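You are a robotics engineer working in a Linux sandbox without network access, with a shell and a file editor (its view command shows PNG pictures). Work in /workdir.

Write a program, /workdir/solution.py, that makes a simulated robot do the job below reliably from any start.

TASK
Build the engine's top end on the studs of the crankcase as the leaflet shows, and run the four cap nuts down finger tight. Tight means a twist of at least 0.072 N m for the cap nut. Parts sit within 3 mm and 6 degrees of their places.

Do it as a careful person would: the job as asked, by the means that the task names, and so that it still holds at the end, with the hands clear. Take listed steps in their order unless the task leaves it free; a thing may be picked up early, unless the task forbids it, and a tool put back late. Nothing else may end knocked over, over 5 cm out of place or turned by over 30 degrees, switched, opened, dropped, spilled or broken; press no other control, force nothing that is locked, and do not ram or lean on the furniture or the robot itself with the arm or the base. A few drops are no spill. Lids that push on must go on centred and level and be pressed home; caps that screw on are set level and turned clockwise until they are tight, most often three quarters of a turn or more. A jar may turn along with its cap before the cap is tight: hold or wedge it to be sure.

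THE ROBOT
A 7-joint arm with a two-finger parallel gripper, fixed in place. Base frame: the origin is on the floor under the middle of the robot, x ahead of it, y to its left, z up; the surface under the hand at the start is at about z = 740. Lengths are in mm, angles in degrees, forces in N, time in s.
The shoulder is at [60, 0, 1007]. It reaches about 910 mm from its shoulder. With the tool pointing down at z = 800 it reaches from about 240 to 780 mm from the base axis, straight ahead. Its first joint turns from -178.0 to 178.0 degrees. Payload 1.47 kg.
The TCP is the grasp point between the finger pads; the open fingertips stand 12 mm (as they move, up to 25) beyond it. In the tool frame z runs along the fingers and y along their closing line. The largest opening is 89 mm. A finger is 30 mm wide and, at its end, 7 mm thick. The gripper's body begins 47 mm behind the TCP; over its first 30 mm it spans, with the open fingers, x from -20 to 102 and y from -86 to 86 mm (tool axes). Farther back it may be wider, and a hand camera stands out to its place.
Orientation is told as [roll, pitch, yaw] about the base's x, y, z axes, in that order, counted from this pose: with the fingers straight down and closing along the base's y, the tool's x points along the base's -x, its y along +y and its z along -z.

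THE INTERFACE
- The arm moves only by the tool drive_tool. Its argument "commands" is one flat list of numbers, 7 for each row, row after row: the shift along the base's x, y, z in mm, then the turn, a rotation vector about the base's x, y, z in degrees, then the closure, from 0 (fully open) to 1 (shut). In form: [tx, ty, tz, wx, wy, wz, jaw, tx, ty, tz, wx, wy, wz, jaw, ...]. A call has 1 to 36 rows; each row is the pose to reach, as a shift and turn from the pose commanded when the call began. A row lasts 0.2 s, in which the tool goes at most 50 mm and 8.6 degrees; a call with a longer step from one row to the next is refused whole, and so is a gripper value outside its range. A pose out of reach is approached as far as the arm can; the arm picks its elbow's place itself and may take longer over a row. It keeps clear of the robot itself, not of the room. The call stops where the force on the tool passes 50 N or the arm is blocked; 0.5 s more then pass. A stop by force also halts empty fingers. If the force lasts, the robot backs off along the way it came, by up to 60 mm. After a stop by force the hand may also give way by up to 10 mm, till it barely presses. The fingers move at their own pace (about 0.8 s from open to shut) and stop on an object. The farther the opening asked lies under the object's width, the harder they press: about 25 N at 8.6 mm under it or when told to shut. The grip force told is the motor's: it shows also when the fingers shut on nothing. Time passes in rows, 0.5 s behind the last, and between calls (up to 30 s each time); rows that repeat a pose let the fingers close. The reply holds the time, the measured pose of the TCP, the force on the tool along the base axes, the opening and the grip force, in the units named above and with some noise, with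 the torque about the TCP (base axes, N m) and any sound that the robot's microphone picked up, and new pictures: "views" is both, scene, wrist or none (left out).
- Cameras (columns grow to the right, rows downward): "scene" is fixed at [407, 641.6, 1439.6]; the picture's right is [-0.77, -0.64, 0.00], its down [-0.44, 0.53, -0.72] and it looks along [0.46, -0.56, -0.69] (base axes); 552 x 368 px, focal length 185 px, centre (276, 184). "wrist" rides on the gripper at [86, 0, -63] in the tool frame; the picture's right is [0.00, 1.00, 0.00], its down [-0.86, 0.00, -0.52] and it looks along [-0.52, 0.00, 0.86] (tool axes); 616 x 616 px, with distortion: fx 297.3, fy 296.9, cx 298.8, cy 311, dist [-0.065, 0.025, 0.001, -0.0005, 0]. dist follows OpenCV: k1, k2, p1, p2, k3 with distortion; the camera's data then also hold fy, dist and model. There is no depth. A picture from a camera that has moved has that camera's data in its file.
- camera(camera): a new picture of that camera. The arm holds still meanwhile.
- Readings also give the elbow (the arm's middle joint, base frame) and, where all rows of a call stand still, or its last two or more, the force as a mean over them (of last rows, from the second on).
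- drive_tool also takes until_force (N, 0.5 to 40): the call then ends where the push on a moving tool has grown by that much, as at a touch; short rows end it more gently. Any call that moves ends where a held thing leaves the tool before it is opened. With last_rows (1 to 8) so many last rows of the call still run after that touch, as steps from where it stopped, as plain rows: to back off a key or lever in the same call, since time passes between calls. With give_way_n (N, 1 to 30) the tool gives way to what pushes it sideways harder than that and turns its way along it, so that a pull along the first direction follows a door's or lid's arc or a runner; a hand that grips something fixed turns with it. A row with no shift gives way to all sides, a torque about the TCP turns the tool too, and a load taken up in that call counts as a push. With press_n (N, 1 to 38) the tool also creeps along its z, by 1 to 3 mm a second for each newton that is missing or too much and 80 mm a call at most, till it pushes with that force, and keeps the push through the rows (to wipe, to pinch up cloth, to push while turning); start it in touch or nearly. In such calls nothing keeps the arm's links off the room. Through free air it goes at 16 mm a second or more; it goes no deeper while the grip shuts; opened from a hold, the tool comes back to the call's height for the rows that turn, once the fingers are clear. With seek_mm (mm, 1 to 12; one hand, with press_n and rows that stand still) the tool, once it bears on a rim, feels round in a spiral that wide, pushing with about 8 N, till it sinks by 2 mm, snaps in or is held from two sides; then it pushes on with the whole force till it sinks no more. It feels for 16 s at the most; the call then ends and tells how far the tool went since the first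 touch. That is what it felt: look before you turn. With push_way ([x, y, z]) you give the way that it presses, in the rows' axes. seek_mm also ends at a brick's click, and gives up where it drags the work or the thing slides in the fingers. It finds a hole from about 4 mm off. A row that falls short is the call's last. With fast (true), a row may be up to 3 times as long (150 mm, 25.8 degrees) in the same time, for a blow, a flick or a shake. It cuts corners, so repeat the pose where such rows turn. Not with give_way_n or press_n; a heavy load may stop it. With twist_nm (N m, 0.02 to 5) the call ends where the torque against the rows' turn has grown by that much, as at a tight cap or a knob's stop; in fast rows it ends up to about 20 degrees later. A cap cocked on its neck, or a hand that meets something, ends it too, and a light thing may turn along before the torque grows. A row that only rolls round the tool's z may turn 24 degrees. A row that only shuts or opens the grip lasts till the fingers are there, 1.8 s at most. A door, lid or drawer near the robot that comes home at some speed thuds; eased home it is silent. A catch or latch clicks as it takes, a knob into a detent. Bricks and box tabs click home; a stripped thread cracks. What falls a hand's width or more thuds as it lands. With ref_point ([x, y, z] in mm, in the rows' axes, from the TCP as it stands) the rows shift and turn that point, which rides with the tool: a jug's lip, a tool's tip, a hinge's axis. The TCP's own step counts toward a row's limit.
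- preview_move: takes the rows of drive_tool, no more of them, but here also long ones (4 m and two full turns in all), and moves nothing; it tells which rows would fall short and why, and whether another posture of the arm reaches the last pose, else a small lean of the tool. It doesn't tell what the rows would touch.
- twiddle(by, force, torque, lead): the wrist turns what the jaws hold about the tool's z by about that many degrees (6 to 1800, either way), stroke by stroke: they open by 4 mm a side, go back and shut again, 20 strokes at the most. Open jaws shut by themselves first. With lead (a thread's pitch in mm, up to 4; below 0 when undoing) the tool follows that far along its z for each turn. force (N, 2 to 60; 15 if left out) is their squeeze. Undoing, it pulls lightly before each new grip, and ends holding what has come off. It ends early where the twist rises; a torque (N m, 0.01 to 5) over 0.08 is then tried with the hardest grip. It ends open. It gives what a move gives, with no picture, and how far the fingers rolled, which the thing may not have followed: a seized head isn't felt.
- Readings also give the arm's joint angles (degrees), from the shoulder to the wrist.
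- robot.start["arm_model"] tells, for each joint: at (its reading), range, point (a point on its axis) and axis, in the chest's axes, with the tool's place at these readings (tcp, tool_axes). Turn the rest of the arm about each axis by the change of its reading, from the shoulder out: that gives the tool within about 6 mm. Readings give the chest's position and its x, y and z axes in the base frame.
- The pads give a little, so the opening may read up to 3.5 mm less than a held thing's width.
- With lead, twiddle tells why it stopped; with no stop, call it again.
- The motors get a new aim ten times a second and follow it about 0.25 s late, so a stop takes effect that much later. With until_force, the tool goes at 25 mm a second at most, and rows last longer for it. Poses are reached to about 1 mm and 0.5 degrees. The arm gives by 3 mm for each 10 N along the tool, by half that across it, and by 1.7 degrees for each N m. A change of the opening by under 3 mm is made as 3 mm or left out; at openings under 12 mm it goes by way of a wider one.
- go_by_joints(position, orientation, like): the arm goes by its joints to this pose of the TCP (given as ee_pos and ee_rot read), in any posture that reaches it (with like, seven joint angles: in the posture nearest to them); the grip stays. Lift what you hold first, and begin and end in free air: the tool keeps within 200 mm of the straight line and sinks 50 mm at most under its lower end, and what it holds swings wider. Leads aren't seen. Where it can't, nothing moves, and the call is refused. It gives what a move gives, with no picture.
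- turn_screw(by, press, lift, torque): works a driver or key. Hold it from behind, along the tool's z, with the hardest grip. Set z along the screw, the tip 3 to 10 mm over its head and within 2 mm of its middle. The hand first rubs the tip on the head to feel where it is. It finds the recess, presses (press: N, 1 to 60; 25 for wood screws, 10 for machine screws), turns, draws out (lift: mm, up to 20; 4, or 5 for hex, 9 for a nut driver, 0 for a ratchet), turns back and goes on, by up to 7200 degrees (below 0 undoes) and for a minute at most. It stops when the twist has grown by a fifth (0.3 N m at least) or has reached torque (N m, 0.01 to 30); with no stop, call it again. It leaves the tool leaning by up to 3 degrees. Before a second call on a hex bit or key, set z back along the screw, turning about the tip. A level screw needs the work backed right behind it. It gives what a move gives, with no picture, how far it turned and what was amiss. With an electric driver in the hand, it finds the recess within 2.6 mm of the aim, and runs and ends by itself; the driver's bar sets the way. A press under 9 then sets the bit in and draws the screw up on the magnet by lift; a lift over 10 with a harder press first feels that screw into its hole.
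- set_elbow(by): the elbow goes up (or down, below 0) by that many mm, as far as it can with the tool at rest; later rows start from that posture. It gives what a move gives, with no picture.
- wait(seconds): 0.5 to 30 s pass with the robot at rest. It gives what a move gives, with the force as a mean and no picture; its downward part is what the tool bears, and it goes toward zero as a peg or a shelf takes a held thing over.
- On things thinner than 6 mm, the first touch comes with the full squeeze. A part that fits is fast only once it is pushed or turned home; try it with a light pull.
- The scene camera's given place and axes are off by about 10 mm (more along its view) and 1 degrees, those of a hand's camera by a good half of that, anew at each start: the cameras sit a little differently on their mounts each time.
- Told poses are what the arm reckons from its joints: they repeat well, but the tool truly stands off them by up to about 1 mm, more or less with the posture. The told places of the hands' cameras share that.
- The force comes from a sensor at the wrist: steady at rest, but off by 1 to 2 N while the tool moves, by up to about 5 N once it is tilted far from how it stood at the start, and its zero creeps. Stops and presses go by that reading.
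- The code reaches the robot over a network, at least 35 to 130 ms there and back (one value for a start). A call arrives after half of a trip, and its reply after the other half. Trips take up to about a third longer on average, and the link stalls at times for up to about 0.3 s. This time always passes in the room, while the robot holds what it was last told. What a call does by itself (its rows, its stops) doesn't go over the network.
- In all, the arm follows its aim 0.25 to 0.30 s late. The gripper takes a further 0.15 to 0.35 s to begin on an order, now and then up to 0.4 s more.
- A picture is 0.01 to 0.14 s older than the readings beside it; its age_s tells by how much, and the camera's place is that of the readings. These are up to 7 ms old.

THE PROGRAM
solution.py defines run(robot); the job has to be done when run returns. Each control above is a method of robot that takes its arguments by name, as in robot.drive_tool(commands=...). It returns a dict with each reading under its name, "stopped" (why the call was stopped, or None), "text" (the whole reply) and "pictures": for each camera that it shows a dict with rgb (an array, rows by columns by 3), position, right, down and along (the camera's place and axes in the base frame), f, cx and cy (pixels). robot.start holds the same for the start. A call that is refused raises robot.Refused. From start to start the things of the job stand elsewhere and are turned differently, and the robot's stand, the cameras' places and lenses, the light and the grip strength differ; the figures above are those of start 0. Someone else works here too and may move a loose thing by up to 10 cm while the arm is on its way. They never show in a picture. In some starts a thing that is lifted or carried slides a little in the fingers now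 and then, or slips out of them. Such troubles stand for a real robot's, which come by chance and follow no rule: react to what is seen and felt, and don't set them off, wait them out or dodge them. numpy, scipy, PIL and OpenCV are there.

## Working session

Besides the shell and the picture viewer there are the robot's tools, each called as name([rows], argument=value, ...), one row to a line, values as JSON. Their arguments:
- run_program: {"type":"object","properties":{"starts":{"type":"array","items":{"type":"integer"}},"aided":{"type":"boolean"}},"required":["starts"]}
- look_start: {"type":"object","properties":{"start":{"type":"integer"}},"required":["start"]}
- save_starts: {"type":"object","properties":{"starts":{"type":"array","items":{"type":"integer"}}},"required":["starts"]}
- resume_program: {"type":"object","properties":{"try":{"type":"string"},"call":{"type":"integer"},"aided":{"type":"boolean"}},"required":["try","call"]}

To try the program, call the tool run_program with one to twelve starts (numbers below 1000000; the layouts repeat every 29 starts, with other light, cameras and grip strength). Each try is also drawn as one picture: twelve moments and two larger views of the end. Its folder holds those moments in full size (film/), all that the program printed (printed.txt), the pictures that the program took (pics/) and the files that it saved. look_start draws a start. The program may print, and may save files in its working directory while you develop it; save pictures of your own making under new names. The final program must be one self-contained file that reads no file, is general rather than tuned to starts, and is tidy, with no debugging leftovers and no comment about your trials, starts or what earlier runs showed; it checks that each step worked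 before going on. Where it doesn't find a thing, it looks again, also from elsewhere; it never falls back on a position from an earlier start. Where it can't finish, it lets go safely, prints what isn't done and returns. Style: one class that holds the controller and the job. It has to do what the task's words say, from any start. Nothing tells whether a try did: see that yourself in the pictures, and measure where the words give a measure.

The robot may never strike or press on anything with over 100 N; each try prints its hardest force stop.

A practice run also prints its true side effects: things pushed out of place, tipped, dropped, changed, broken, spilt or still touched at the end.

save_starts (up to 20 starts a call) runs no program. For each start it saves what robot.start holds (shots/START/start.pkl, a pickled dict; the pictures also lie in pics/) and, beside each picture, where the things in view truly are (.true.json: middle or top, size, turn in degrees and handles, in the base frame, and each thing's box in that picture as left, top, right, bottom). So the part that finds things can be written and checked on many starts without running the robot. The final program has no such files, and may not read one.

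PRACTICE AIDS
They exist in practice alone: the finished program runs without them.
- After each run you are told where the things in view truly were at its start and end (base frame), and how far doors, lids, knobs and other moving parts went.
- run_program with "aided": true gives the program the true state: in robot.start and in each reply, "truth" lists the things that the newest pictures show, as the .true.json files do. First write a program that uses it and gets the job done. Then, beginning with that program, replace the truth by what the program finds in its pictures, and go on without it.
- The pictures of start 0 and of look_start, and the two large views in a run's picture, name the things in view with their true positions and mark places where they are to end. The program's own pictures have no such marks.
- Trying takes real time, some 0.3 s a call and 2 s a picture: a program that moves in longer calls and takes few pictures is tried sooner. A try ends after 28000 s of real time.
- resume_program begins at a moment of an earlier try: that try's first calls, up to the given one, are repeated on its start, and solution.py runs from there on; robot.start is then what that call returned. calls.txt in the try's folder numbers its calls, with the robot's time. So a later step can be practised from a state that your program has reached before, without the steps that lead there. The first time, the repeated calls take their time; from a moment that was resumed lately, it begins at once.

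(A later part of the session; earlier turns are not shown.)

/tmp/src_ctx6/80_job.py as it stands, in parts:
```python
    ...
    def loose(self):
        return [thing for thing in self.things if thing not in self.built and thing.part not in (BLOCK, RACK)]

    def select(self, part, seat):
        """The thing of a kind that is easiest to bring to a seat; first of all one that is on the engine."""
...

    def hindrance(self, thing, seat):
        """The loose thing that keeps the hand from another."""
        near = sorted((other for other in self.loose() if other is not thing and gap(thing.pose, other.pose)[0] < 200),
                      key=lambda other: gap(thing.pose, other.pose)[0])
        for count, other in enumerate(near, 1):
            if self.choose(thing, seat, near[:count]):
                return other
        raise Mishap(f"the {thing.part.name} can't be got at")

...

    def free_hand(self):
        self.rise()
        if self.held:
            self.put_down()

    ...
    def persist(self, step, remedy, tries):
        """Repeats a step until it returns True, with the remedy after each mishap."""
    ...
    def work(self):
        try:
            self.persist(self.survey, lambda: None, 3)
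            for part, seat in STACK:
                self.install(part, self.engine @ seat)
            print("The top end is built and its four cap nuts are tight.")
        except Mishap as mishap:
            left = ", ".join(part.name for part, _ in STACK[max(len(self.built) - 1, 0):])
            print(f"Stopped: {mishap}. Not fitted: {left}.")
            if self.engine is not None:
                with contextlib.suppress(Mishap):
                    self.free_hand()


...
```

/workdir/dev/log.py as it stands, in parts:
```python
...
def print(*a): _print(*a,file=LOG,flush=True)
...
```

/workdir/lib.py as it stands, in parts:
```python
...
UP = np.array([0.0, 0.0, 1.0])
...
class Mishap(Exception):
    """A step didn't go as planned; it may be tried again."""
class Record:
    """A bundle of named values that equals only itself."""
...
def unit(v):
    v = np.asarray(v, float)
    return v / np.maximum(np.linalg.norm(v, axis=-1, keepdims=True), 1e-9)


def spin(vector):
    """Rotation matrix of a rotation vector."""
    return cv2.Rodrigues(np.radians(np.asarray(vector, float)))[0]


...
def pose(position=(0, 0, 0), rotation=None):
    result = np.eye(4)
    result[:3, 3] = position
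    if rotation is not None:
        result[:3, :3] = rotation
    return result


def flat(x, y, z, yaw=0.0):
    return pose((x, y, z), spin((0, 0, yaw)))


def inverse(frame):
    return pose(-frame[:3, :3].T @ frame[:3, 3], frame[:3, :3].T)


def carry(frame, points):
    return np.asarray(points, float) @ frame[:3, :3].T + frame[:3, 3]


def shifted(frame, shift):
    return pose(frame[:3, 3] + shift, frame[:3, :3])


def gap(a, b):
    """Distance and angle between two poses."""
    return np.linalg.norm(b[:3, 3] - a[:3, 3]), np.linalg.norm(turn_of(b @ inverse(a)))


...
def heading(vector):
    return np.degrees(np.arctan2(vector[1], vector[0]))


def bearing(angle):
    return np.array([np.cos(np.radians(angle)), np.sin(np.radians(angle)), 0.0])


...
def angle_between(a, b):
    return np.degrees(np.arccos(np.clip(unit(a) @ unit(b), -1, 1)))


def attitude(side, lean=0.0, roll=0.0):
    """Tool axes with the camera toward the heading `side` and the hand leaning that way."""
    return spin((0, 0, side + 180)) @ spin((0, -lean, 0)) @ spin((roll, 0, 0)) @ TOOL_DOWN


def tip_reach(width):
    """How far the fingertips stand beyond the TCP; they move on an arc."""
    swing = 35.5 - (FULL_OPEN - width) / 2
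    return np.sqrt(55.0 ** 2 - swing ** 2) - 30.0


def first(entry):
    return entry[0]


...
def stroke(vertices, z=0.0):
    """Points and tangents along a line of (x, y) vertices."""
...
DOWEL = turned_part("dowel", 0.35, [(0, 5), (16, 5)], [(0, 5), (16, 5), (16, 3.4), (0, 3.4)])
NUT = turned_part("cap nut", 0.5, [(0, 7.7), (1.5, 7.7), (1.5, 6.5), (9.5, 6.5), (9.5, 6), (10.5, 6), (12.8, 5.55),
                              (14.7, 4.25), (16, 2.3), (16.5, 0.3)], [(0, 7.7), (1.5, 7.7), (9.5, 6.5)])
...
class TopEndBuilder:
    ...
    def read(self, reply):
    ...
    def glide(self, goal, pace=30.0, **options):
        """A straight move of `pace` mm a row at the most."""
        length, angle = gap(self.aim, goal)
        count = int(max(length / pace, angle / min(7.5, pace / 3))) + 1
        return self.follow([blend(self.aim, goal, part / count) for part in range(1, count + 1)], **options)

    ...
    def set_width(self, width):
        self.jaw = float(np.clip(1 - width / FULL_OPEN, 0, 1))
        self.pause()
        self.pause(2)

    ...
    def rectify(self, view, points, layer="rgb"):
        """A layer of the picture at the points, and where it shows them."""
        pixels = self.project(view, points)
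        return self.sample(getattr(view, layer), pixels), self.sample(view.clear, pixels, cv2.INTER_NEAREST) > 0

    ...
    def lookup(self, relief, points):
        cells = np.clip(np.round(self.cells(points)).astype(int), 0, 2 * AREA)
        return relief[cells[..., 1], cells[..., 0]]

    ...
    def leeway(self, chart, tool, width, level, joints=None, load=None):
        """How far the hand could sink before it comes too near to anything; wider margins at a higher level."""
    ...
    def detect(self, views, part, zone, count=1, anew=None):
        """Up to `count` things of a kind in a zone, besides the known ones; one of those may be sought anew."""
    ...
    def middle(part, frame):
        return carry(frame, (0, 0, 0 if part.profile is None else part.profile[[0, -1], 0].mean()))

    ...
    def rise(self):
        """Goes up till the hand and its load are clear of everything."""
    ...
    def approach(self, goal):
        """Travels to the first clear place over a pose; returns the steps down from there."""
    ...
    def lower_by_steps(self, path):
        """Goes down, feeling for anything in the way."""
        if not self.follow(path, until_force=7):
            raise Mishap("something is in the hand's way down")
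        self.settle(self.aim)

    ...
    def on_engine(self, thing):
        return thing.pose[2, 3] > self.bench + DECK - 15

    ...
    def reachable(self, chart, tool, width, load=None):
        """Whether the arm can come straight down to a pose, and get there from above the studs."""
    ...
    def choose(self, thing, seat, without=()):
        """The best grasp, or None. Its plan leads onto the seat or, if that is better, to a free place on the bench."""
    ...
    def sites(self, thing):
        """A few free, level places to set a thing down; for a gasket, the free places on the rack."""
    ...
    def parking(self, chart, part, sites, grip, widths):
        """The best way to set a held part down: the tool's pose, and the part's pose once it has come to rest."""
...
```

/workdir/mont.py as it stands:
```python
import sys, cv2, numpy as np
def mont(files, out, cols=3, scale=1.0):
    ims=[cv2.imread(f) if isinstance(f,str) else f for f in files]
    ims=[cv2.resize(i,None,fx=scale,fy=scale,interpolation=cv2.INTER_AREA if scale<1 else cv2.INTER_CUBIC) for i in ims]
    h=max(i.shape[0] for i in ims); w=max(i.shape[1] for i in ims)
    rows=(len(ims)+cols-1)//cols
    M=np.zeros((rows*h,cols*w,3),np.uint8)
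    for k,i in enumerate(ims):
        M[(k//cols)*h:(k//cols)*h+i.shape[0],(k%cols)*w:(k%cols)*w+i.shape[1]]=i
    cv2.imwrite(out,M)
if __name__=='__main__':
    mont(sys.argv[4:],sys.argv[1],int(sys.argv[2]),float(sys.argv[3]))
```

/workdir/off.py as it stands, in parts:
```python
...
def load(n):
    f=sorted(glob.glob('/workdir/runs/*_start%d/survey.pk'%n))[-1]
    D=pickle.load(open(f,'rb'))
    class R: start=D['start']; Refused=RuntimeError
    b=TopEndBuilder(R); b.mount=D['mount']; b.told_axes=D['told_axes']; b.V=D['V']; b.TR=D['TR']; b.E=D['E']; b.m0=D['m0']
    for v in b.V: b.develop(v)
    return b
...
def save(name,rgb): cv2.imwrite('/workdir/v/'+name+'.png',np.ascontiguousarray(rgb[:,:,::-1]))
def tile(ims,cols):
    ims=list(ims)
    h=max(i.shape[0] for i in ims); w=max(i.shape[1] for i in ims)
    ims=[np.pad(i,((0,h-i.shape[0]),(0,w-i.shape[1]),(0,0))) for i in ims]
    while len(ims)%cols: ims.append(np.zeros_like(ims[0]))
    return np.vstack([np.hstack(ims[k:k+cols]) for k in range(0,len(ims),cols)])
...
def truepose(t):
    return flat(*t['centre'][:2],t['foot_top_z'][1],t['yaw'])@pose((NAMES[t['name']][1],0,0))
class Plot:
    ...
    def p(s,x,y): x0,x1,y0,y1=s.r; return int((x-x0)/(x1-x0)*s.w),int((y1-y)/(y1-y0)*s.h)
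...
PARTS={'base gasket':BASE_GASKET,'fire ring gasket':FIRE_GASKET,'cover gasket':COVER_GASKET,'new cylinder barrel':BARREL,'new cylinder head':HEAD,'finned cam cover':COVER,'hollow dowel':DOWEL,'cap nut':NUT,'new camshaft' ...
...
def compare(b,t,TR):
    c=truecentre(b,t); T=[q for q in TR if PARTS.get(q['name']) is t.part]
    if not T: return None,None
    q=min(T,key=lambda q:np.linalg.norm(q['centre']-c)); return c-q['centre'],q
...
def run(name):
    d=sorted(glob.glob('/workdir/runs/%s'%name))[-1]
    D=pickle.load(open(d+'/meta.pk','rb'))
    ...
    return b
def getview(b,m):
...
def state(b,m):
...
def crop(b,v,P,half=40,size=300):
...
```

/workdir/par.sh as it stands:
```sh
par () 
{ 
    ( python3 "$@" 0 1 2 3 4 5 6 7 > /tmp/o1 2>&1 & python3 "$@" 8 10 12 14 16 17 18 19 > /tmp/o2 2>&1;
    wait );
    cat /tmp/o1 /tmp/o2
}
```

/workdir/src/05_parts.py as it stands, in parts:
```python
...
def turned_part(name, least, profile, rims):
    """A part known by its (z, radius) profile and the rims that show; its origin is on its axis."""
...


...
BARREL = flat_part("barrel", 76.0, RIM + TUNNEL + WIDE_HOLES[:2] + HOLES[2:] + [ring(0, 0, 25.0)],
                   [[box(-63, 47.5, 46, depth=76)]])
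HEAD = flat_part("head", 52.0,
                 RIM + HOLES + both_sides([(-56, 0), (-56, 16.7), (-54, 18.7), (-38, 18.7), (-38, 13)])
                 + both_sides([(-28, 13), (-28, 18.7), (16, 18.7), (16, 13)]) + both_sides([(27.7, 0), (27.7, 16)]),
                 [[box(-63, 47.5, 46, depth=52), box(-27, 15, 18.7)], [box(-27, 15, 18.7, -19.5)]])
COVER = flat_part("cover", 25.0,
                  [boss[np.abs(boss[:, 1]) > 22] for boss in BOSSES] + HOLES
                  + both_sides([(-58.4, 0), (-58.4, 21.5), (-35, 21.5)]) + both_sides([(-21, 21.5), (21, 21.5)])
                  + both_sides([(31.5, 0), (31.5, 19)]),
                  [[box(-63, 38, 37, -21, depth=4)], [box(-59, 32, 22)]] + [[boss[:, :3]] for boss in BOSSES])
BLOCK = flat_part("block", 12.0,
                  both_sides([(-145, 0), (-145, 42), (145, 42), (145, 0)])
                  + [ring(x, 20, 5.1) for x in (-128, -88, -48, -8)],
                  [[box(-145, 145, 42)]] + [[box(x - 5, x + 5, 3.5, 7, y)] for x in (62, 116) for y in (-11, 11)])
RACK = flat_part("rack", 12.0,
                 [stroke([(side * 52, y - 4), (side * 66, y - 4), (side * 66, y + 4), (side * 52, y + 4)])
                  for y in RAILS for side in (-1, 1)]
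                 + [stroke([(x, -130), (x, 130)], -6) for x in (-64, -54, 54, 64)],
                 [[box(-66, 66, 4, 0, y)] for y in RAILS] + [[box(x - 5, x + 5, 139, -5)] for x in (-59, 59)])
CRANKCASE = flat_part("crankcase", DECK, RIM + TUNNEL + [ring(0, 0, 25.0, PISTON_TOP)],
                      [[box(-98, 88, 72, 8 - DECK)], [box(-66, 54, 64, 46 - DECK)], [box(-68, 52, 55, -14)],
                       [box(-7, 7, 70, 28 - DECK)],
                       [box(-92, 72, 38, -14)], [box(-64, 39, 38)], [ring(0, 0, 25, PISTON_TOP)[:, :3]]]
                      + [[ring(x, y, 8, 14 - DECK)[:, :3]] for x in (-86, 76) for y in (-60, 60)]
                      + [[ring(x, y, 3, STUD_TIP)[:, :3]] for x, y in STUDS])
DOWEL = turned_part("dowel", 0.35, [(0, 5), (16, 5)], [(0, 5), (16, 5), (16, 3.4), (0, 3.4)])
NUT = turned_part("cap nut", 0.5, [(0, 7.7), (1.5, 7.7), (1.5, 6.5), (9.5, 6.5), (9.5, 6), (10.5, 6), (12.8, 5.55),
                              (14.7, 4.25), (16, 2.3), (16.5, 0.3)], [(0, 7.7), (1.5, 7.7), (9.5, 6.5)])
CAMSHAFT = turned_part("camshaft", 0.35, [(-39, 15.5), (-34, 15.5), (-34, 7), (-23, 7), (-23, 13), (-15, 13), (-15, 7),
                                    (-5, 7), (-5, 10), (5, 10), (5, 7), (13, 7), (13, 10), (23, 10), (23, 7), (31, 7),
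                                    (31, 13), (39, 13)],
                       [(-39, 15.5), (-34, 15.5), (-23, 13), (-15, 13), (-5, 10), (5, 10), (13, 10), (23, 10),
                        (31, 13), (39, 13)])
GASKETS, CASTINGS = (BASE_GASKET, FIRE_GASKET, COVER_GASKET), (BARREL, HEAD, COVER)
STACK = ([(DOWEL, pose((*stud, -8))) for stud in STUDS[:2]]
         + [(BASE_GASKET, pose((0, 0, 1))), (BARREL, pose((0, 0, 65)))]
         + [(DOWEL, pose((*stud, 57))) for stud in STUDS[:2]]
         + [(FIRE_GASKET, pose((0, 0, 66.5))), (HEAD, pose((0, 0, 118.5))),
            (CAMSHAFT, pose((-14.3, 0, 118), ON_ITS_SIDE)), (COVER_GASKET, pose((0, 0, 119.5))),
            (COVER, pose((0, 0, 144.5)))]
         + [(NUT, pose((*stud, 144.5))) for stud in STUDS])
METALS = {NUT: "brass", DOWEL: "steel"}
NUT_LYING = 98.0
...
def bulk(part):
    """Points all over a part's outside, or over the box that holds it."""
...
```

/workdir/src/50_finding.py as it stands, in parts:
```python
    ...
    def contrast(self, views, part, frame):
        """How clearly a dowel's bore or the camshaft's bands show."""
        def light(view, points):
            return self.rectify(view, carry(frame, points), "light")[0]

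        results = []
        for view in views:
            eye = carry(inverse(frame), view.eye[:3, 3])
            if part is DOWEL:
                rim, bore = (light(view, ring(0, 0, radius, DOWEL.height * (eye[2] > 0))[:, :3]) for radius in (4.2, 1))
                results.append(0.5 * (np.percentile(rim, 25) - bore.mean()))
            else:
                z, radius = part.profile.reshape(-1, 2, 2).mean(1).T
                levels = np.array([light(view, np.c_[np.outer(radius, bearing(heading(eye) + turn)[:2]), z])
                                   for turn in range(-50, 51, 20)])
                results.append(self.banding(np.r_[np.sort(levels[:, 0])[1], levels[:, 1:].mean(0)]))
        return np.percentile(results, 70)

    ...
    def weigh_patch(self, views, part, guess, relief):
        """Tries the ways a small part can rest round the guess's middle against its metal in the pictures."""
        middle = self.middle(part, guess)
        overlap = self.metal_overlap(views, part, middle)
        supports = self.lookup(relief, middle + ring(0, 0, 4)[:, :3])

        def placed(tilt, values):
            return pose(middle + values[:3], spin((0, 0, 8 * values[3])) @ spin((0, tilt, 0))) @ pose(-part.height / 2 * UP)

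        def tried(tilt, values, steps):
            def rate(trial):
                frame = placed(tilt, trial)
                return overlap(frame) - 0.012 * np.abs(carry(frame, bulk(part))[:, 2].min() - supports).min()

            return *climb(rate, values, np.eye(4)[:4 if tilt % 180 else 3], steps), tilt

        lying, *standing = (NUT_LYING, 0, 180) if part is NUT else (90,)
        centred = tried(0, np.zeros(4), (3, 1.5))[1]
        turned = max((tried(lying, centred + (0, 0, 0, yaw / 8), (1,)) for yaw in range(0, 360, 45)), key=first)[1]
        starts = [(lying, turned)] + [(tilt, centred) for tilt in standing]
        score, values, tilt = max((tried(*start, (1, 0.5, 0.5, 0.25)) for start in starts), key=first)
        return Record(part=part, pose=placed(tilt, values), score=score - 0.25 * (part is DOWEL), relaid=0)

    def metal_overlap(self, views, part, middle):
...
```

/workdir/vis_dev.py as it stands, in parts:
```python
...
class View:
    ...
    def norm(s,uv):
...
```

```bash
cd /workdir && cat /tmp/det.py; echo ------; cat /tmp/a.py; echo -----; cat /tmp/cam.py; echo ----; cat /tmp/t.py; ls /tmp/*.pk
```

```text
import sys; sys.path.insert(0,'/workdir')
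from off import *
np.set_printoptions(precision=1,suppress=True,linewidth=200)
for n in map(int,sys.argv[1:]):
    b=load(n); t0=time.time()
    b.area=b.E; b.ground=np.full((2*AREA[1]+1,2*AREA[0]+1),740,np.float32)
    E,sh=b.fit_part(b.V[-4:],CRANKCASE,shifted(b.E,UP*100),(6,6,1,.1,.1,3),(12,8,5,3,2))
    b.things=[Record(part=CRANKCASE,pose=E)]
    ext=np.abs(carry(pose(rotation=b.E[:3,:3]),corners((-400,-330,0),(400,330,0)))).max(0)[:2]
    zone=Record(centre=b.E[:3,3],half=ext.round())
    V=b.V[4:]
    print('start',n,'engine',round(sh,2),E[:3,3])
    for part,cnt in ((BLOCK,1),(RACK,1),(BARREL,1),(HEAD,1),(COVER,1),(BASE_GASKET,1),(FIRE_GASKET,1),(COVER_GASKET,1),(CAMSHAFT,1),(NUT,4),(DOWEL,4)):
        t1=time.time(); F=b.detect(V,part,zone,cnt+1); b.things+=F[:cnt]; s=''
        for k,t in enumerate(F):
            d,q=compare(b,t,b.TR)
            if k>=cnt: s+=' next %.2f'%t.score; continue
            s+=' | %.2f %s'%(t.score,('%.1f'%np.linalg.norm(d) if np.linalg.norm(d)<2.5 else d) if d is not None else '?')
            if part is NUT and q: s+=' %d/%d'%(angle_between(t.pose[:3,2],UP),q['tilt'])
            if part is CAMSHAFT: s+=' dyaw %d'%wrap(heading(t.pose[:3,2])-q['yaw'])
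        if part.profile is not None or F[0].score<.72 or np.abs(compare(b,F[0],b.TR)[0]).max()>2.6: print('  %-9s %.1fs'%(part.name[:9],time.time()-t1),s)
    b.chart_clutter(b.V); H=b.relief()
    cv2.imwrite('/workdir/v/map%d.png'%n,cv2.applyColorMap(np.clip(np.sqrt(H-740)*16,0,255).astype(np.uint8),cv2.COLORMAP_TURBO)[::-1])
------
from why import *
b,seat=stage(12,COVER); t=[t for t in b.loose() if t.part is COVER][0]; chart=b.chart([t]); print('yaw rel',wrap(heading(t.pose[:3,0])-heading(t.pose[:3,3]-b.shoulder)))
for g in b.grasps(t):
    if b.fit_in(chart,t,g) and (q:=b.posture(g.tool)) is not None:
        lean,roll=np.degrees(np.arcsin(g.tool[2,:2])); _,P,A=b.forward(q)
        print('lean %.0f roll %.0f cost %.1f armlee %.0f'%(-lean,roll,g.cost,b.leeway(chart,g.tool,g.opening,0,q)),q.round(),carry(inverse(b.engine),P[5]),b.reachable(chart,g.tool,g.opening))
print(carry(inverse(b.engine),b.shoulder))
-----
import sys; sys.path.insert(0,'/workdir')
from off import *
import os
np.set_printoptions(precision=1,suppress=True,linewidth=200)
def world(n):
    b=load(n); b.area=b.E; b.ground=np.full((2*AREA[1]+1,2*AREA[0]+1),740,np.float32)
    ext=np.abs(carry(pose(rotation=b.E[:3,:3]),corners((-400,-330,0),(400,330,0)))).max(0)[:2]
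    b.zone=Record(frame=b.E,half=(400,320)); f='/tmp/things%d.pk'%n
    P={p.name:p for p in list(PARTS.values())+[CRANKCASE]}
    if not os.path.exists(f):
        E,sh=b.fit_part(b.V[-4:],CRANKCASE,shifted(b.E,UP*100),(6,6,1,.1,.1,3),(12,8,5,3,2))
        b.things=[Record(part=CRANKCASE,pose=E)]
        for part in (BLOCK,RACK,BARREL,HEAD,COVER)+GASKETS: b.things+=b.detect(b.V[4:],part,b.zone)
        pickle.dump([(t.part.name,t.pose) for t in b.things],open(f,'wb'))
    b.things=[Record(part=P[k],pose=p) for k,p in pickle.load(open(f,'rb'))]
    return b
if __name__=='__main__':
  for n in map(int,sys.argv[1:]):
    b=world(n); V=b.V[4:]; s='%d'%n
    for part,cnt in ((CAMSHAFT,1),(NUT,4),(DOWEL,4)):
        part.least=.2; t0=time.time(); F=b.detect(V,part,b.zone,cnt+2); b.things+=F[:cnt]; s+=' | %.0fs'%(time.time()-t0)
        for t in F:
            d,q=compare(b,t,b.TR); d=np.linalg.norm(d)
            s+=' %.2f'%t.score+('' if d<2.5 else '(%.0f)'%d if d<15 else 'F')
            if part is NUT and d<15 and abs(angle_between(t.pose[:3,2],UP)-q['tilt'])>15: s+='T'
    print(s)
    b.chart_clutter(b.V); H=b.relief()
    P={p.name:p for p in list(PARTS.values())+[CRANKCASE]}
    pickle.dump(([(t.part.name,t.pose) for t in b.things],b.ground,b.bench_top),open('/tmp/full%d.pk'%n,'wb'))
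    cv2.imwrite('/workdir/v/map%d.png'%n,cv2.applyColorMap(np.clip(np.sqrt(H-740)*16,0,255).astype(np.uint8),cv2.COLORMAP_TURBO)[::-1])
----
import sys; sys.path.insert(0,'/workdir'); sys.path.insert(0,'/tmp')
from feas import *
b=full(3); b.things=b.things[:1]+[Record(part=p,pose=b.engine@s) for p,s in STACK[:-1]]; ch=b.chart()
q=np.array([22.2,30.3,11.0,106.5,-8.0,44.0,-37.8]); T=b.forward(q)[0]
for dz in (0,-10,-20):
    T2=shifted(T,UP*dz); k=b.solve(T2,q); print(T2[:3,3],b.leeway(ch,T2,26,0,k),b.leeway(ch,T2,26,0,b.solve(T2)))
/tmp/full0.pk
/tmp/full1.pk
/tmp/full10.pk
/tmp/full12.pk
/tmp/full14.pk
/tmp/full16.pk
/tmp/full17.pk
/tmp/full18.pk
/tmp/full19.pk
/tmp/full2.pk
/tmp/full3.pk
/tmp/full4.pk
/tmp/full5.pk
/tmp/full6.pk
/tmp/full7.pk
/tmp/full8.pk
/tmp/things0.pk
/tmp/things1.pk
/tmp/things10.pk
/tmp/things12.pk
/tmp/things14.pk
/tmp/things16.pk
/tmp/things17.pk
/tmp/things18.pk
/tmp/things19.pk
/tmp/things2.pk
/tmp/things3.pk
/tmp/things4.pk
/tmp/things5.pk
/tmp/things6.pk
/tmp/things7.pk
/tmp/things8.pk
```

```bash
cd /workdir && sed -i "s/            if part is NUT and d<15 and/            if part is DOWEL and abs(t.pose[2,2])<.7: s+='L'\n            if part is NUT and d<15 and/" /tmp/cam.py && cat > /tmp/ly2.py <<'E'
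import sys; sys.path.insert(0,'/workdir')
from off import *
b=run('031_start0'); b.engine=flat(480,200.3,840,-90)
S=[m for m in b.M if m['tag']=='scan']; L=[m for m in b.M if m['tag']=='lying']
state(b,S[0]); b.things=[t for t in b.things if t.part not in (DOWEL,NUT)]
V=[getview(b,m) for m in S]; DOWEL.least=.1
t0=time.time()
for t in b.detect(V,DOWEL,Record(frame=b.area,half=(400,320)),7): print(round(t.score,2),b.middle(DOWEL,t.pose),angle_between(t.pose[:3,2],UP),heading(t.pose[:3,2]))
print(time.time()-t0)
V=[getview(b,m) for m in L]
for W in (V[:2],V[1:]):
  for t in b.detect(W,DOWEL,Record(frame=flat(593,340,740),half=(40,40)),3): print('close',round(t.score,2),b.middle(DOWEL,t.pose),angle_between(t.pose[:3,2],UP),heading(t.pose[:3,2]))
E
python3 /tmp/ly2.py; . ./par.sh; par /tmp/cam.py
```

```text
0.63 [262.65 309.83 748.55] 0.9631355639019248 -17.001457471193284
0.58 [634.86 159.37 747.54] 0.6188075088278484 19.410276427101202
0.57 [593.15 340.76 746.  ] 90.0 66.0
0.57 [613.21 268.38 747.86] 0.8455330459668688 -15.051998354540494
0.41 [ 643.74 -125.17  748.4 ] 0.9308599616778296 -20.09801039868845
0.3 [289.32 506.61 747.67] 0.6000296399059546 89.83548588185062
0.4 [332.64 404.22 760.63] 0.732885683231533 -17.71128411186849
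6.284591197967529
close 0.6 [593.   340.75 745.75] 90.0 62.0
close 0.41 [536.5  289.   753.25] 90.0 0.0
close 0.21 [560.66 301.11 748.  ] 0.3570003746783414 -173.7436322304962
close 0.61 [593.   340.25 745.75] 90.0 -117.99999999999999
close 0.44 [535.75 290.5  753.5 ] 90.0 -36.0
close 0.19 [560.24 300.71 747.93] 0.2949540070775359 -10.5021235418355
0 | 6s 0.59 0.57F 0.28F | 3s 0.88 0.88 0.86 0.82 0.27F 0.21F | 8s 0.61 0.60 0.58 0.51 0.31FL 0.29FL
1 | 4s 0.66 0.51F | 3s 0.89 0.82 0.68 0.70 0.26F 0.24F | 7s 0.76 0.70 0.66 0.61 0.35FL 0.33FL
2 | 4s 0.59 0.25F | 3s 0.85 0.77 0.75 0.77 0.36F 0.27F | 7s 0.82 0.69 0.65 0.67 0.33FL 0.35FL
3 | 2s 0.63 0.57F | 2s 0.88 0.86 0.82 0.81 0.56F | 4s 0.72 0.69 0.66 0.62 0.35FL 0.32FL
4 | 2s 0.58(3) 0.39F 0.24F | 2s 0.85 0.81 0.74 0.70 | 4s 0.67 0.64 0.60 0.52 0.33FL 0.31FL
5 | 2s 0.69 | 2s 0.90 0.87 0.86 0.84 | 4s 0.83 0.75 0.77 0.74 0.35FL 0.34FL
6 | 2s 0.48(5) 0.46F | 2s 0.88 0.88 0.85 0.67 | 4s 0.74 0.70 0.65 0.62 0.32FL 0.35FL
7 | 2s 0.59 0.29F 0.22F | 2s 0.91 0.90 0.90 0.86 0.32F 0.26F | 4s 0.76 0.73 0.71 0.56 0.37FL 0.32FL
8 | 6s 0.63(3) 0.43F | 3s 0.89 0.88 0.87 0.75 0.31F 0.27F | 8s 0.71 0.71 0.68 0.61 0.39FL 0.35FL
10 | 4s 0.58 | 3s 0.86 0.86 0.82 0.75(5)T 0.21F | 7s 0.59 0.56 0.55 0.45 0.35FL 0.33FL
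12 | 4s 0.64 0.32F 0.24F | 3s 0.88 0.82 0.84 0.70 | 7s 0.77 0.77 0.76 0.74 0.35FL 0.34FL
14 | 2s 0.47(4) 0.22F | 2s 0.89 0.82 0.78 0.80 0.20F | 4s 0.67 0.65 0.65 0.54 0.34FL 0.35FL
16 | 2s 0.64 0.35F 0.24F | 2s 0.82 0.73 0.74(4) 0.74 0.53F 0.58F | 4s 0.83 0.73 0.69 0.66 0.31FL 0.29FL
17 | 3s 0.59 0.30F 0.22F | 2s 0.88 0.88 0.83 0.82 0.58F | 4s 0.72 0.68 0.65 0.64 0.32FL 0.31FL
18 | 3s 0.68 0.67F | 2s 0.90 0.88 0.82 0.83 0.56F 0.31F | 4s 0.78 0.77 0.81 0.73 0.34FL 0.32FL
19 | 2s 0.56 0.41F | 2s 0.90 0.90 0.88 0.86 0.52F 0.24F | 4s 0.77 0.71 0.67 0.66 0.34FL 0.34FL
```

```bash
cd /workdir && cat runs/031_start0/log.txt | cut -c1-220
```

```text
      #9 drive z775.8 F[-0.4, 0.2, 0.1] w0.0 stopped in row 10: the force on the tool changed by as much as was asked; the commanded pose now lies on the row's line, as far along as the tool got {"joints allow a turn abo
False [-34.4 -64.3  16.7 -34.4 -77.   10.8] [-0.1 -0.1  0.3]
      #16 drive z785.8 F[-1.0, 0.2, -0.3] w0.0 stopped in row 10: the force on the tool changed by as much as was asked; the commanded pose now lies on the row's line, as far along as the tool got {"joints allow a turn a
False [-34.8 -64.3  26.7 -34.8 -76.9  20.7] [-0.2 -0.8 -0.2]
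      #24 drive z795.9 F[-0.3, -0.1, 0.0] w0.0 stopped in row 10: the force on the tool changed by as much as was asked; the commanded pose now lies on the row's line, as far along as the tool got {"joints allow a turn a
False [-35.7 -64.2  36.8 -35.7 -76.8  30.8] [-0.  -0.5  0. ]
      #31 drive z805.7 F[-0.5, -0.1, 0.1] w0.0 stopped in row 12: the force on the tool changed by as much as was asked; the commanded pose now lies on the row's line, as far along as the tool got {"joints allow a turn a
False [-35.3 -60.7  46.8 -35.3 -73.3  40.8] [ 0.1 -0.4 -0. ]
      #39 drive z809.1 F[-4.2, -0.5, 2.3] w0.0 stopped in row 8: the force on the tool changed by as much as was asked; the commanded pose now lies on the row's line, as far along as the tool got {"joints allow a turn ab
False [-35.  -60.7  50.  -35.  -73.4  44.1] [ 0.4 -4.2  2.3]
      #47 drive z780.1 F[-0.8, 0.4, 0.3] w0.0 stopped in row 7: the force on the tool changed by as much as was asked; the commanded pose now lies on the row's line, as far along as the tool got {"joints allow a turn abo
False [ -0.8 -70.2  21.1  -0.8 -82.9  15.1] [-0.3 -0.5  0.1]
[([267.0, 281.0, 748.0], 0)]
      #62 drive z780.6 F[-0.2, -0.2, 0.3] w0.0 stopped in row 7: the force on the tool changed by as much as was asked; the commanded pose now lies on the row's line, as far along as the tool got {"joints allow a turn ab
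touch 0.3754991917985535 [-0.2 -0.2  0.1]
press [-0.5 -0.6  2.7]
  F [ 0.  -1.6  5.4] [-1.3 11.9  0.3]
  F [ 0.4 -1.7  5. ] [-3.8 23.   0.2]
      #68 drive z780.5 F[-0.9, -0.4, 3.3] w0.0 stopped in row 4: the force on the tool changed by as much as was asked; the commanded pose now lies on the row's line, as far along as the tool got {"joints allow a turn ab
  F [-0.9 -0.4  3.3] [-5.9 29.2  0.3]
[([263.0, 310.0, 748.0], 0)]
      #75 drive z816.5 F[-0.3, 0.0, -0.2] w0.0 stopped in row 4: the arm was blocked (hand on something outside); the commanded pose is now the measured one {"joints allow a turn about the tool's z of": [260.0, -160.0], 
[([635.0, 160.0, 748.0], 0), ([613.0, 268.0, 748.0], 0)]
      #78 drive z820.4 F[0.4, 0.3, 0.4] w0.0 stopped in row 14: the arm was blocked (hand on something outside); the commanded pose is now the measured one {"joints allow a turn about the tool's z of": [260.0, -160.0], '
touch 41.01485679056805 [-0.1  0.1  0.1]
press [-0.1 -0.1 -0. ]
  F [-0.2  0.1  0. ] [25.2  2.  38.3]
  F [-0.4 -0.1  0.3] [36.4 -1.8 39.2]
  F [ 0.   0.7 -0.1] [47.7 -5.6 39.5]
[([635.0, 160.0, 748.0], 0), ([613.0, 268.0, 748.0], 0)]
[([635.0, 160.0, 748.0], 0), ([591.0, 335.0, 748.0], 0), ([613.0, 268.0, 748.0], 0)]
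      #96 drive z780.7 F[-0.4, 0.2, 0.5] w0.0 stopped in row 7: the force on the tool changed by as much as was asked; the commanded pose now lies on the row's line, as far along as the tool got {"joints allow a turn abo
touch 1.3671101960942451 [-0.3  0.   0.7]
press [-0.2  0.6  3. ]
  F [-0.1  0.4  2.4] [ 5.8 10.3  0.5]
  F [-0.3  0.3  0.4] [11.4 20.7 -2. ]
  F [-0.3  0.   0.3] [16.5 30.1 -1.7]
[([635.0, 160.0, 748.0], 0), ([593.0, 340.0, 745.0], 90), ([613.0, 268.0, 748.0], 0)]
[([586.0, 77.0, 748.0], 0)]
      #111 drive z781.2 F[0.0, 0.1, 0.6] w0.0 stopped in row 8: the force on the tool changed by as much as was asked; the commanded pose now lies on the row's line, as far along as the tool got {"joints allow a turn abo
touch 0.524867572708672 [-0.1  0.2  0.3]
press [-0.2  0.1  2.4]
  F [-2.   0.   4.8] [12.3  0.5  0.2]
  F [-1.5 -0.2  4. ] [22.9  0.1  0.3]
  F [-2.1  0.4  5.2] [34.3  1.   0.5]
[([591.0, 211.0, 748.0], 0), ([618.0, 77.0, 748.0], 0)]
      #123 drive z853.4 F[0.4, 0.4, 0.9] w0.0 stopped in row 8: the force on the tool passed its limit at 50 N (the readings are from after the stop); the commanded pose is now the measured one {"joints allow a turn abou
[([591.0, 211.0, 748.0], 0)]
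      #126 drive z830.8 F[0.2, 0.0, 0.4] w0.0 stopped in row 16: the force on the tool changed by as much as was asked; the commanded pose now lies on the row's line, as far along as the tool got {"joints allow a turn ab
touch 51.052022651892116 [ 0.9 -0.1 -0.2]
press [0.8 0.2 0.6]
  F [-0.2  0.3  0.1] [ 8.7 -0.6 50.3]
  F [-0.3  0.3 -0.3] [17.3 -1.  50.3]
  F [-0.1  0.4  0.2] [25.4 -0.8 49.9]
[([591.0, 211.0, 748.0], 0)]
[([627.0, -59.0, 752.0], 0)]
      #142 drive z789.1 F[-0.4, 0.2, 0.9] w0.0 stopped in row 7: the force on the tool changed by as much as was asked; the commanded pose now lies on the row's line, as far along as the tool got {"joints allow a turn ab
touch 0.6822843008292239 [-0.3  0.2  0.8]
press [-2.1  0.3  4.2]
  F [-1.8  3.9  9.1] [ -1.8 -13.7   0.7]
      #147 drive z788.6 F[-0.3, -0.8, 3.5] w0.0 stopped in row 5: the force on the tool changed by as much as was asked; the commanded pose now lies on the row's line, as far along as the tool got {"joints allow a turn a
  F [-0.3 -0.8  3.5] [ -3.8 -23.8   0.2]
      #148 drive z789.0 F[-0.5, -1.2, 3.7] w0.0 stopped in row 4: the force on the tool changed by as much as was asked; the commanded pose now lies on the row's line, as far along as the tool got {"joints allow a turn a
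  F [-0.5 -1.2  3.7] [ -4.9 -28.    0.6]
[([627.0, -76.0, 752.0], 0)]
```

```bash
cd /workdir && python3 - <<'E'
def sub(f,a,b,n=1):
    s=open(f).read(); assert s.count(a)>=1,(f,a); open(f,'w').write(s.replace(a,b) if n==0 else s.replace(a,b,n))
sub('src/05_parts.py','NUT = turned_part("cap nut", 0.5,','NUT = turned_part("cap nut", 0.6,')
sub('src/05_parts.py','METALS =','TOUCH_SPOTS = {COVER: [(-45, 0, 0), (-12, 0, 0), (20, 0, 0)], BARREL: [(0, -31, 0), (0, 31, 0), (32, 0, 0), (-34, 0, 0)],\n               HEAD: [(0, -28, 0), (0, 28, 0), (33, 0, 0)]}\nMETALS =')
sub('src/50_finding.py','''        return Record(part=part, pose=placed(tilt, values), score=score - 0.25 * (part is DOWEL), relaid=0)
''','''        if part is DOWEL:
            score -= 0.3 if self.lookup(relief, middle + values[:3]) < middle[2] + values[2] - 2 else 1
        return Record(part=part, pose=placed(tilt, values), score=score, relaid=0)
''')
open('src/65_dragging.py','w').write('''
    # ------------------------------------------------------------------ drawing a thing out of a tight place

    def touches(self, chart, thing):
        """Costs and poses of the shut hand with its fingertips on a thing's top; the cheapest first."""
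        top = np.r_[self.middle(thing.part, thing.pose)[:2], carry(thing.pose, bulk(thing.part))[:, 2].max()]
        tops = carry(thing.pose, TOUCH_SPOTS[thing.part]) if thing.part in TOUCH_SPOTS else [top]
        options = []
        for side, lean, roll in itertools.product(range(0, 360, 15), (0, 10, -10, 20, -20, -30, -45), range(-24, 25, 8)):
            rotation = attitude(side, lean, roll)
            for top, spot in itertools.product(tops, itertools.product((-13, 0, 13), (-5, 0, 5))):
                if rotation[2, :2] @ spot + np.abs(rotation[2, :2]) @ (13, 5) < 0.1:
                    tool = pose(top, rotation) @ pose(-np.r_[spot, tip_reach(0)])
                    if self.leeway(chart, tool, 0, 0) > 1:
                        tight = (3.0, 1.2, 0.4, 0.0)[self.room(chart, tool, [0])]
                        options.append((np.hypot(lean, roll) / 8 + np.linalg.norm(spot) / 15 + tight, tool))
        return sorted(options, key=first)

    def slides(self, thing):
        """The shifts that are open to a thing; first those that end in the open and within easy reach."""
        relief, middle = self.relief([thing]), self.middle(thing.part, thing.pose)
        cloud = carry(thing.pose, bulk(thing.part))
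        foot, core = cloud[:, 2].min(), middle + 0.7 * (cloud - middle)
        room = cv2.distanceTransform(np.uint8(relief < foot + 18), cv2.DIST_L2, 5)
        options = []
        for way in range(0, 360, 10):
            for length in range(3, 41 if thing.part.profile is not None else 91, 3):
                shift = length * bearing(way)
                under = self.lookup(relief, core + shift)
                if under.max() > foot + 3.5 or not self.lookup(self.bench_top, core + 1.3 * shift).all():
                    break
                far = max(np.linalg.norm((middle + shift - self.shoulder)[:2]) - 650, 0)
                cost = far / 3 + length / 10 + 4 * (under.min() < foot - 4) - min(self.lookup(room, core + shift).min(), 40)
                options.append((cost, shift))
        return [shift for _, shift in sorted(options, key=first)]

    def dragging(self, thing):
        """The hand's pose and the shift for a drag; if possible one after which the thing can be taken."""
        chart, plans = self.chart([thing]), []
        usable = (touch for touch in self.touches(chart, thing) if self.reachable(chart, touch[1], 0))
        touches = list(itertools.islice(usable, 60))
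        for shift in self.slides(thing):
            if any(np.linalg.norm(shift - other) < 0.35 * np.linalg.norm(shift) for _, other in plans):
                continue
            for _, tool in sorted(touches, key=lambda touch: touch[0] + 8 * abs(touch[1][:3, 2] @ unit(shift))):
                if all(self.leeway(chart, shifted(tool, part * shift), 0, 0) > 0 for part in (0.33, 0.67, 1)) \\
                        and self.reachable(chart, shifted(tool, shift), 0):
                    plans.append((tool, shift))
                    if self.choose(Record(part=thing.part, pose=shifted(thing.pose, shift), relaid=0), None, [thing]):
                        return plans[-1]
                    break
            if len(plans) > 5:
                break
        if not plans:
            raise Mishap(f"the {thing.part.name} can't be got at")
        return plans[0]

    def drag(self, thing):
        """Draws a thing along with the shut fingertips pressed lightly on its top."""
        if thing.part.tint or self.on_engine(thing):
            raise Mishap(f"the {thing.part.name} can't be got at")
        tool, shift = self.dragging(thing)
        press = 6.0 if thing.part in (BARREL, HEAD) else 1.7
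        self.set_width(0)
        self.lower_by_steps(self.approach(shifted(tool, 6 * UP)))
        if self.glide(shifted(tool, -3 * UP), 1.5, until_force=2) or self.tool[2, 3] > tool[2, 3] + 4:
            raise Mishap(f"the fingertips do not find the top of the {thing.part.name}")
        start = self.tool
        self.glide(shifted(start, -press * UP), 2)
        self.glide(shifted(self.aim, shift), 3, until_force=9 + 2 * press)
        thing.pose = shifted(thing.pose, (self.tool[:3, 3] - start[:3, 3]) * (1, 1, 0))
        self.rise()
''')
f='src/80_job.py'; s=open(f).read()
a=s.index('    def hindrance'); b=s.index('    def free_hand')
s=s[:a]+'''    def hindrance(self, thing, seat, spared):
        """The loose thing that keeps the hand from another, if there is one."""
        near = sorted((other for other in self.loose() if other not in spared and gap(thing.pose, other.pose)[0] < 200),
                      key=lambda other: gap(thing.pose, other.pose)[0])
        if near and self.choose(thing, seat, near):
            return next(other for count, other in enumerate(near, 1) if self.choose(thing, seat, near[:count]))
        return None

    def move(self, thing, seat=None, spared=()):
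        """One move toward bringing a thing onto a seat or, with none, to a free place. True if it was put on the seat."""
        if not self.on_engine(thing):
            self.locate(thing)
        riders, spared = self.riders(thing), (thing, *spared)
        if not riders and (grasp := self.choose(thing, seat)):
            self.take(thing, grasp)
            if grasp.seats and self.put_on(seat):
                return True
            self.put_down()
        elif other := riders[0] if riders else self.hindrance(thing, seat, spared):
            self.move(other, None, spared)
        else:
            self.drag(thing)
        return False

    def shut_in(self, thing):
        """Whether the stack will make a thing hard to get at by the time that it is needed."""
        turn = max(index for index, (part, _) in enumerate(STACK) if part is thing.part)
        stack = [Record(part=part, pose=self.engine @ seat) for part, seat in STACK[:turn] if part in CASTINGS]
        if not stack or thing.relaid or gap(thing.pose, self.engine)[0] > 400:
            return False
        present, costs = self.things, []
        for standing in ([], stack):
            self.things = [other for other in present if other.part in (CRANKCASE, BLOCK, RACK)] + standing
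            grasp = self.choose(thing, None if thing.part.profile is not None else self.engine @ STACK[turn][1])
            costs.append(grasp.cost if grasp else np.inf)
        self.things = present
        return costs[1] >= costs[0] + 3

    def tidy(self):
        """Moves a thing that would be shut in; True if there is none."""
        thing = next(filter(self.shut_in, self.loose()), None)
        if thing:
            self.move(thing)
        return thing is None

    def advance(self, part, seat):
        """Moves one thing: a part onto its seat, or what must be moved first. True once the part sits."""
        thing = self.select(part, seat)
        if not self.move(thing, seat):
            return False
        if not self.sits(thing, seat):
            print(f"the {part.name} has stuck over its seat; trying again")
            return False
        self.built.append(thing)
        return True

'''+s[b:]
s=s.replace('''            for part, seat in STACK:
                self.install''','''            try:
                self.persist(self.tidy, self.recover, 10)
            except Mishap:
                self.recover()
            for part, seat in STACK:
                self.install''')
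open(f,'w').write(s)
E
./mk.sh; cat > /tmp/feas.py <<'E'
import sys; sys.path.insert(0,'/workdir'); sys.path.insert(0,'/tmp')
from off import *
np.set_printoptions(precision=1,suppress=True,linewidth=200)
P={p.name:p for p in list(PARTS.values())+[CRANKCASE]}
def full(n):
    b=load(n); b.area=b.E
    T,b.ground,b.bench_top=pickle.load(open('/tmp/full%d.pk'%n,'rb'))
    b.things=[Record(part=P[k],pose=p,relaid=0) for k,p in T]; b.engine=b.things[0].pose; b.built=b.things[:1]
    for t in b.things:
        if t.part is CAMSHAFT: t.pose[2,3]+=1.5
        if t.part is NUT:
            d,q=compare(b,t,b.TR)
            if q['tilt']<20: t.pose=pose(np.r_[q['centre'][:2],q['foot_top_z'][0]])
    return b
class Sim(TopEndBuilder):
    def locate(s,t): pass
    def recover(s): pass
    def survey(s): return True
    def free_hand(s): pass
    def take(s,t,g):
        lean,roll=np.degrees(np.arcsin(g.tool[2,:2])); s.g=g; s.t=t
        s.out+=' %s%.0f%s/%.1f'%(t.part.name[0]+t.part.name[-1],-lean+0,'r%.0f'%roll if abs(roll)>4 else '',g.cost)
    def put_on(s,seat): s.t.pose=seat; return True
    def sits(s,t,seat): return True
    def install(s,p,seat):
        if len(s.built)==1: s.out+=' ||'
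        super().install(p,seat)
    def put_down(b):
        t,g=b.t,b.g
        pl=b.parking(b.chart([t]),t.part,b.sites(t),g.grip,g.widths); t.relaid+=1; F=pl.rest
        if t.part in(NUT,DOWEL):
            tl=angle_between(F[:3,2],UP); b.out+='P%.0f'%tl; z=carry(F,bulk(t.part))[:,2].min()
            F=pose(np.r_[F[:2,3],z]) if tl<40 else pose(np.r_[F[:2,3],z+7.6],spin(UP*heading(F[:3,2]))@spin((0,98,0)))
        else: b.out+='P'
        t.pose=F
    def drag(s,t):
        t0=time.time(); tool,shift=s.dragging(t); lean,roll=np.degrees(np.arcsin(tool[2,:2]))
        s.out+=' [DRAG %s %s by %s lean %.0f roll %.0f %.0fs]'%(t.part.name,carry(inverse(s.area),t.pose[:3,3]),s.area[:3,:3].T@shift,-lean,roll,time.time()-t0); t.pose=shifted(t.pose,shift)
        t.pose[2,3]+=s.lookup(s.relief([t]),t.pose[:3,3])-carry(t.pose,bulk(t.part))[:,2].min()
if __name__=='__main__':
  for n in map(int,sys.argv[1:]):
    b=full(n); b.__class__=Sim; b.out='%2d r%3.0f|'%(n,np.linalg.norm((b.engine[:3,3]-b.shoulder)[:2])); t0=time.time()
    import io
    with contextlib.redirect_stdout(io.StringIO()) as o: b.work()
    print(b.out,'%.0fs'%(time.time()-t0),o.getvalue().replace('The top end is built and its four cap nuts are tight.','').strip()[:300],flush=True)
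E
(timeout 560 python3 /tmp/feas.py 1 > /tmp/o1 2>&1 & timeout 560 python3 /tmp/feas.py 12 18 > /tmp/o2 2>&1; wait); cat /tmp/o1 /tmp/o2
```

```text
12 r565| [DRAG cover [147.9 175.3  25.3] by [-76.8 -40.8   0. ] lean -45 roll 0 8s] || dl0/6.0 dl30/4.7 bt35/3.7 bl0/3.4 dl24/5.7 dl-60/8.6 ft-45/3.3 hd-0/0.3 ct0r-7/3.4 ct0/1.7 cr10r-8/4.9 ct0/1.2 ct12/8.0P0 ct0/0.0 ct0/8.2P0 ct0/0.1 ct35/20.4P10 ct0/0.0 239s 
```

```bash
cd /workdir && cat > /tmp/dr.py <<'E'
from feas import *
import cProfile,pstats
n=int(sys.argv[1]); b=full(n); b.__class__=Sim; b.out=''
for part,xy in {1:[(DOWEL,(-44,-82)),(NUT,(63.5,-48))],18:[(DOWEL,(-78.6,46))]}[n]:
    t=min((t for t in b.loose() if t.part is part),key=lambda t:np.linalg.norm(carry(inverse(b.area),t.pose[:3,3])[:2]-xy))
    print(part.name,carry(inverse(b.area),t.pose[:3,3]),carry(inverse(b.engine),t.pose[:3,3]))
    t0=time.time(); g=b.choose(t,None); print('choose',g and g.cost,time.time()-t0,flush=True)
    t0=time.time(); T=b.touches(b.chart([t]),t); print('touches',len(T),[round(c,1) for c,_ in T[:5]],time.time()-t0,flush=True)
    t0=time.time(); S=b.slides(t); print('slides',len(S),[b.engine[:3,:3].T@s for s in S[:5]],time.time()-t0,flush=True)
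    try: b.drag(t); print(b.out,flush=True)
    except Mishap as m: print(m)
E
(timeout 400 python3 /tmp/dr.py 1 > /tmp/o1 2>&1 & timeout 400 python3 /tmp/dr.py 18 > /tmp/o2 2>&1; wait); cat /tmp/o1 /tmp/o2
```

```text
dowel [-44.4 -82.2   0.1] [ -45.4  -79.9 -100.2]
choose 12.717025111483418 2.556640863418579
touches 107 [np.float64(2.1), np.float64(2.1), np.float64(2.1), np.float64(2.1), np.float64(2.1)] 0.46607041358947754
slides 241 [array([  4.1, -23.6,  -0. ]), array([-13.5, -23.4,  -0. ]), array([ 13.5, -23.4,  -0. ]), array([ -8.2, -22.5,  -0. ]), array([-27.6, -23.1,  -0. ])] 0.02757716178894043
 [DRAG dowel [-44.4 -82.2   0.1] by [-12.3 -24.1   0. ] lean -0 roll 0 6s]
cap nut [ 63.6 -47.5   8. ] [ 64.3 -50.9 -92.2]
choose None 2.4895026683807373
touches 4 [np.float64(6.9), np.float64(6.9), np.float64(6.9), np.float64(6.9)] 0.45808935165405273
slides 37 [array([2.6, 1.5, 0. ]), array([2.3, 1.9, 0. ]), array([1.9, 2.3, 0. ]), array([1.5, 2.6, 0. ]), array([1. , 2.8, 0. ])] 0.016431093215942383
the cap nut can't be got at
dowel [-78.6  46.    8.2] [-73.4  46.4 -91.3]
choose None 2.3904316425323486
touches 0 [] 0.4700000286102295
slides 76 [array([-38.9,   3.4,   0. ]), array([ 3.4, 38.9,  0. ]), array([-38.9,  -3.4,   0. ]), array([-35.9,   3.1,   0. ]), array([-35.9,  -3.1,   0. ])] 0.01767706871032715
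the dowel can't be got at
```

```bash
cd /workdir && cat > /tmp/cc.py <<'E'
from feas import *
b=full(1); E=shifted(b.engine,-100*UP); ims=[]
a=np.linspace(0,2*np.pi,40)
def circ(x,r,z): return np.c_[0*a+x,r*np.cos(a),z+r*np.sin(a)]
P1=np.vstack([circ(70,36,46),circ(-88,36,46)])
P2=np.vstack([stroke([(-68,-55),(52,-55),(52,55),(-68,55),(-68,-55)],80)[:,:3]])
V=[v for v in b.V if b.rectify(v,carry(E,[(0,0,50)]))[1][0]]
V=sorted(V,key=lambda v:unit(v.eye[:3,3]-E[:3,3])[2])[:8]
for v in V:
    im,d=crop(b,v,carry(E,(0,0,50)),130,460); d(carry(E,P1)); d(carry(E,P2),(0,255,255)); ims.append(im)
save('cc',tile(ims,4))
E
python3 /tmp/cc.py; cat runs/029_start0/log.txt runs/030_start0/log.txt | grep -v '#' | cut -c1-150
```

```text
   5 [44.5 17.5  1.6 95.7 -0.7 67.   6.4] [449.8 400.4 959.9] [157.9, 98.0, 1271.2]
   8 [43.2 17.3  2.9 96.1 59.3 66.3  6. ] [ 354.6  546.4 1050.5] [157.8, 96.2, 1271.0]
  12 [ 48.   17.2  -2.8  96.2 -59.3  65.9   5.4] [ 599.1  308.9 1050.8] [153.0, 99.9, 1271.0]
  14 [44.1 17.3  1.9 96.  -0.8 66.7  6.3] [449.9 399.9 960.1] [157.0, 96.9, 1270.9]
  17 [43.5 17.4  2.5 95.9 -1.2 29.9  6.4] [ 542.5  495.2 1054.4] [157.9, 96.1, 1270.8]
  20 [44.2 17.3  2.1 96.  89.6 29.1  5.6] [ 516.7  551.7 1107. ] [156.9, 97.1, 1270.9]
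  25 [ 45.5  17.4   0.3  95.8 -89.4  29.9   5.1] [ 599.6  471.6 1107.6] [156.0, 98.0, 1270.8]
  28 [43.4 17.5  2.7 95.6 -1.  67.   6.3] [450.1 400.5 960. ] [159.1, 96.8, 1271.1]
  30 nominal [ 27.2  -7.8   0.  106.9   0.1  80.9  27.2] [70.8, 5.8, 1304.3] [  70.5    5.2 1304.4]
  32 down [-58.8 -30.8  66.7 105.4  28.2  88.1   3.4] [ 450.1  201.8 1079.1] [33.1, 137.8, 1269.0]
  34 up [ 22.3  -7.9   4.5 107.    0.7  80.8  26.7] [ 449.9  200.7 1079.9] [69.1, 8.1, 1303.9] None
  37 askew [-20.3 -11.3  42.6 107.    7.8  81.3  20.5] [ 449.7  199.7 1079.8] [54.0, 39.9, 1302.1]
  38 up [-20.3 -11.2  42.6 107.    7.8  81.3  20.5] [ 449.8  199.8 1079.8] [54.0, 39.9, 1302.1] None
  40 nominal [ 41.7  -9.5   3.  114.4 -34.9  80.3 -77.8] [61.0, 4.0, 1305.0] [  62.5    2.2 1304.6]
  42 down [129.5 -32.4 -64.5 111.1 -59.  103.1 -60.4] [ 450.1  199.8 1079.9] [183.9, -76.2, 1266.0]
  44 up [ 97.6 -14.2 -46.4 113.2 -44.1  87.4 -70.7] [ 449.9  200.  1079.8] [102.1, -30.9, 1299.9] None
  46 askew [ -5.1 -14.1  44.3 115.3 -26.2  75.5 -84.9] [ 450.3  199.7 1080.1] [29.0, 39.9, 1299.9]
  47 up [ -5.  -14.1  44.2 115.3 -26.2  75.5 -84.9] [ 450.2  199.6 1080.3] [28.0, 39.8, 1300.2] None
  49 nominal [   4.7    6.7    1.8   97.2   36.9  102.  -123.9] [146.1, 9.0, 1292.1] [ 145.6    9.5 1291.9]
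  51 down [  73.1   32.7  -89.3   93.8   59.3  123.7 -140.9] [ 449.8  199.6 1080.3] [155.9, 137.0, 1253.2]
  53 up [  57.3   11.8  -57.2   96.2   43.9  107.8 -129.7] [ 449.8  199.3 1079.7] [143.9, 50.1, 1288.0] None
  55 askew [ -33.3    8.9   43.5   97.6   32.5   99.  -120.3] [ 450.6  199.5 1080.1] [148.9, -14.6, 1291.0]
  56 up [ -33.2    8.9   43.4   97.6   32.5   99.1 -120.3] [ 450.5  199.7 1080.1] [148.9, -14.6, 1291.0] None
  60 near [  -0.   -36.9   -0.   160.7    0.    56.2 -180. ] [  28.6  -41.1  -28.2  159.8  -21.1   59.8 -162.2] [-66.8, -97.1, 1258.1]
  61 up [  22.8  -39.6  -22.6  160.2  -16.7   58.4 -165.9] [329.4  -0.4 899.8] [-69.9, -75.9, 1264.1] None
end 1
skip
False [91.2 -0.6 40.5 73.9 -0.6 65. ] [ 0.5 -0.1 -0.3]
False [85.1 -0.1 64.  67.7 -0.2 88.5] [ 0.3  0.  -0.2]
skip
skip
skip
False [68.7 46.4 40.  51.6 46.4 64.7] [0.2 0.7 0. ]
False [63.1 46.2 62.2 45.8 46.2 86.7] [0.3 0.  0. ]
skip
skip
False [116.  -36.3  19.7  97.8 -37.1  43.5] [-0.2 -0.2  0. ]
flank
skip
False [72.9 45.3 41.  55.6 45.2 65.5] [ 0.3  0.9 -0.1]
False [74.2 36.5 56.9 56.9 36.5 81.4] [ 1.5  2.1 -0.5]
top
skip
False [ 68.2   0.2  84.2  51.1   0.2 108.9] [-0.2  0.1 -0.2]
Traceback (most recent call last):
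  File "solution.py", line 1713, in run
    b.travel(tool((face+sx*60,0,270),d,55)); b.settle(tool((face+sx*60,0,60),d,55))
    ~~~~~~~~^^^^^^^^^^^^^^^^^^^^^^^^^^^^^^^
  File "solution.py", line 993, in travel
    up, across, down = self.route(goal)
                       ~~~~~~~~~~^^^^^^
  File "solution.py", line 986, in route
    across = self.crossing(up[-1], down[-1])
  File "solution.py", line 962, in crossing
    errors = [step.tool @ inverse(self.forward(step.joints)[0]) for step in (start, end)]
                                  ~~~~~~~~~~~~^^^^^^^^^^^^^
  File "solution.py", line 330, in forward
    for point, axis, angle in zip(self.arm.points, self.arm.axes, joints - self.arm.at):
                                                                  ~~~~~~~^~~~~~~~~~~~~
TypeError: unsupported operand type(s) for -: 'NoneType' and 'float'
```

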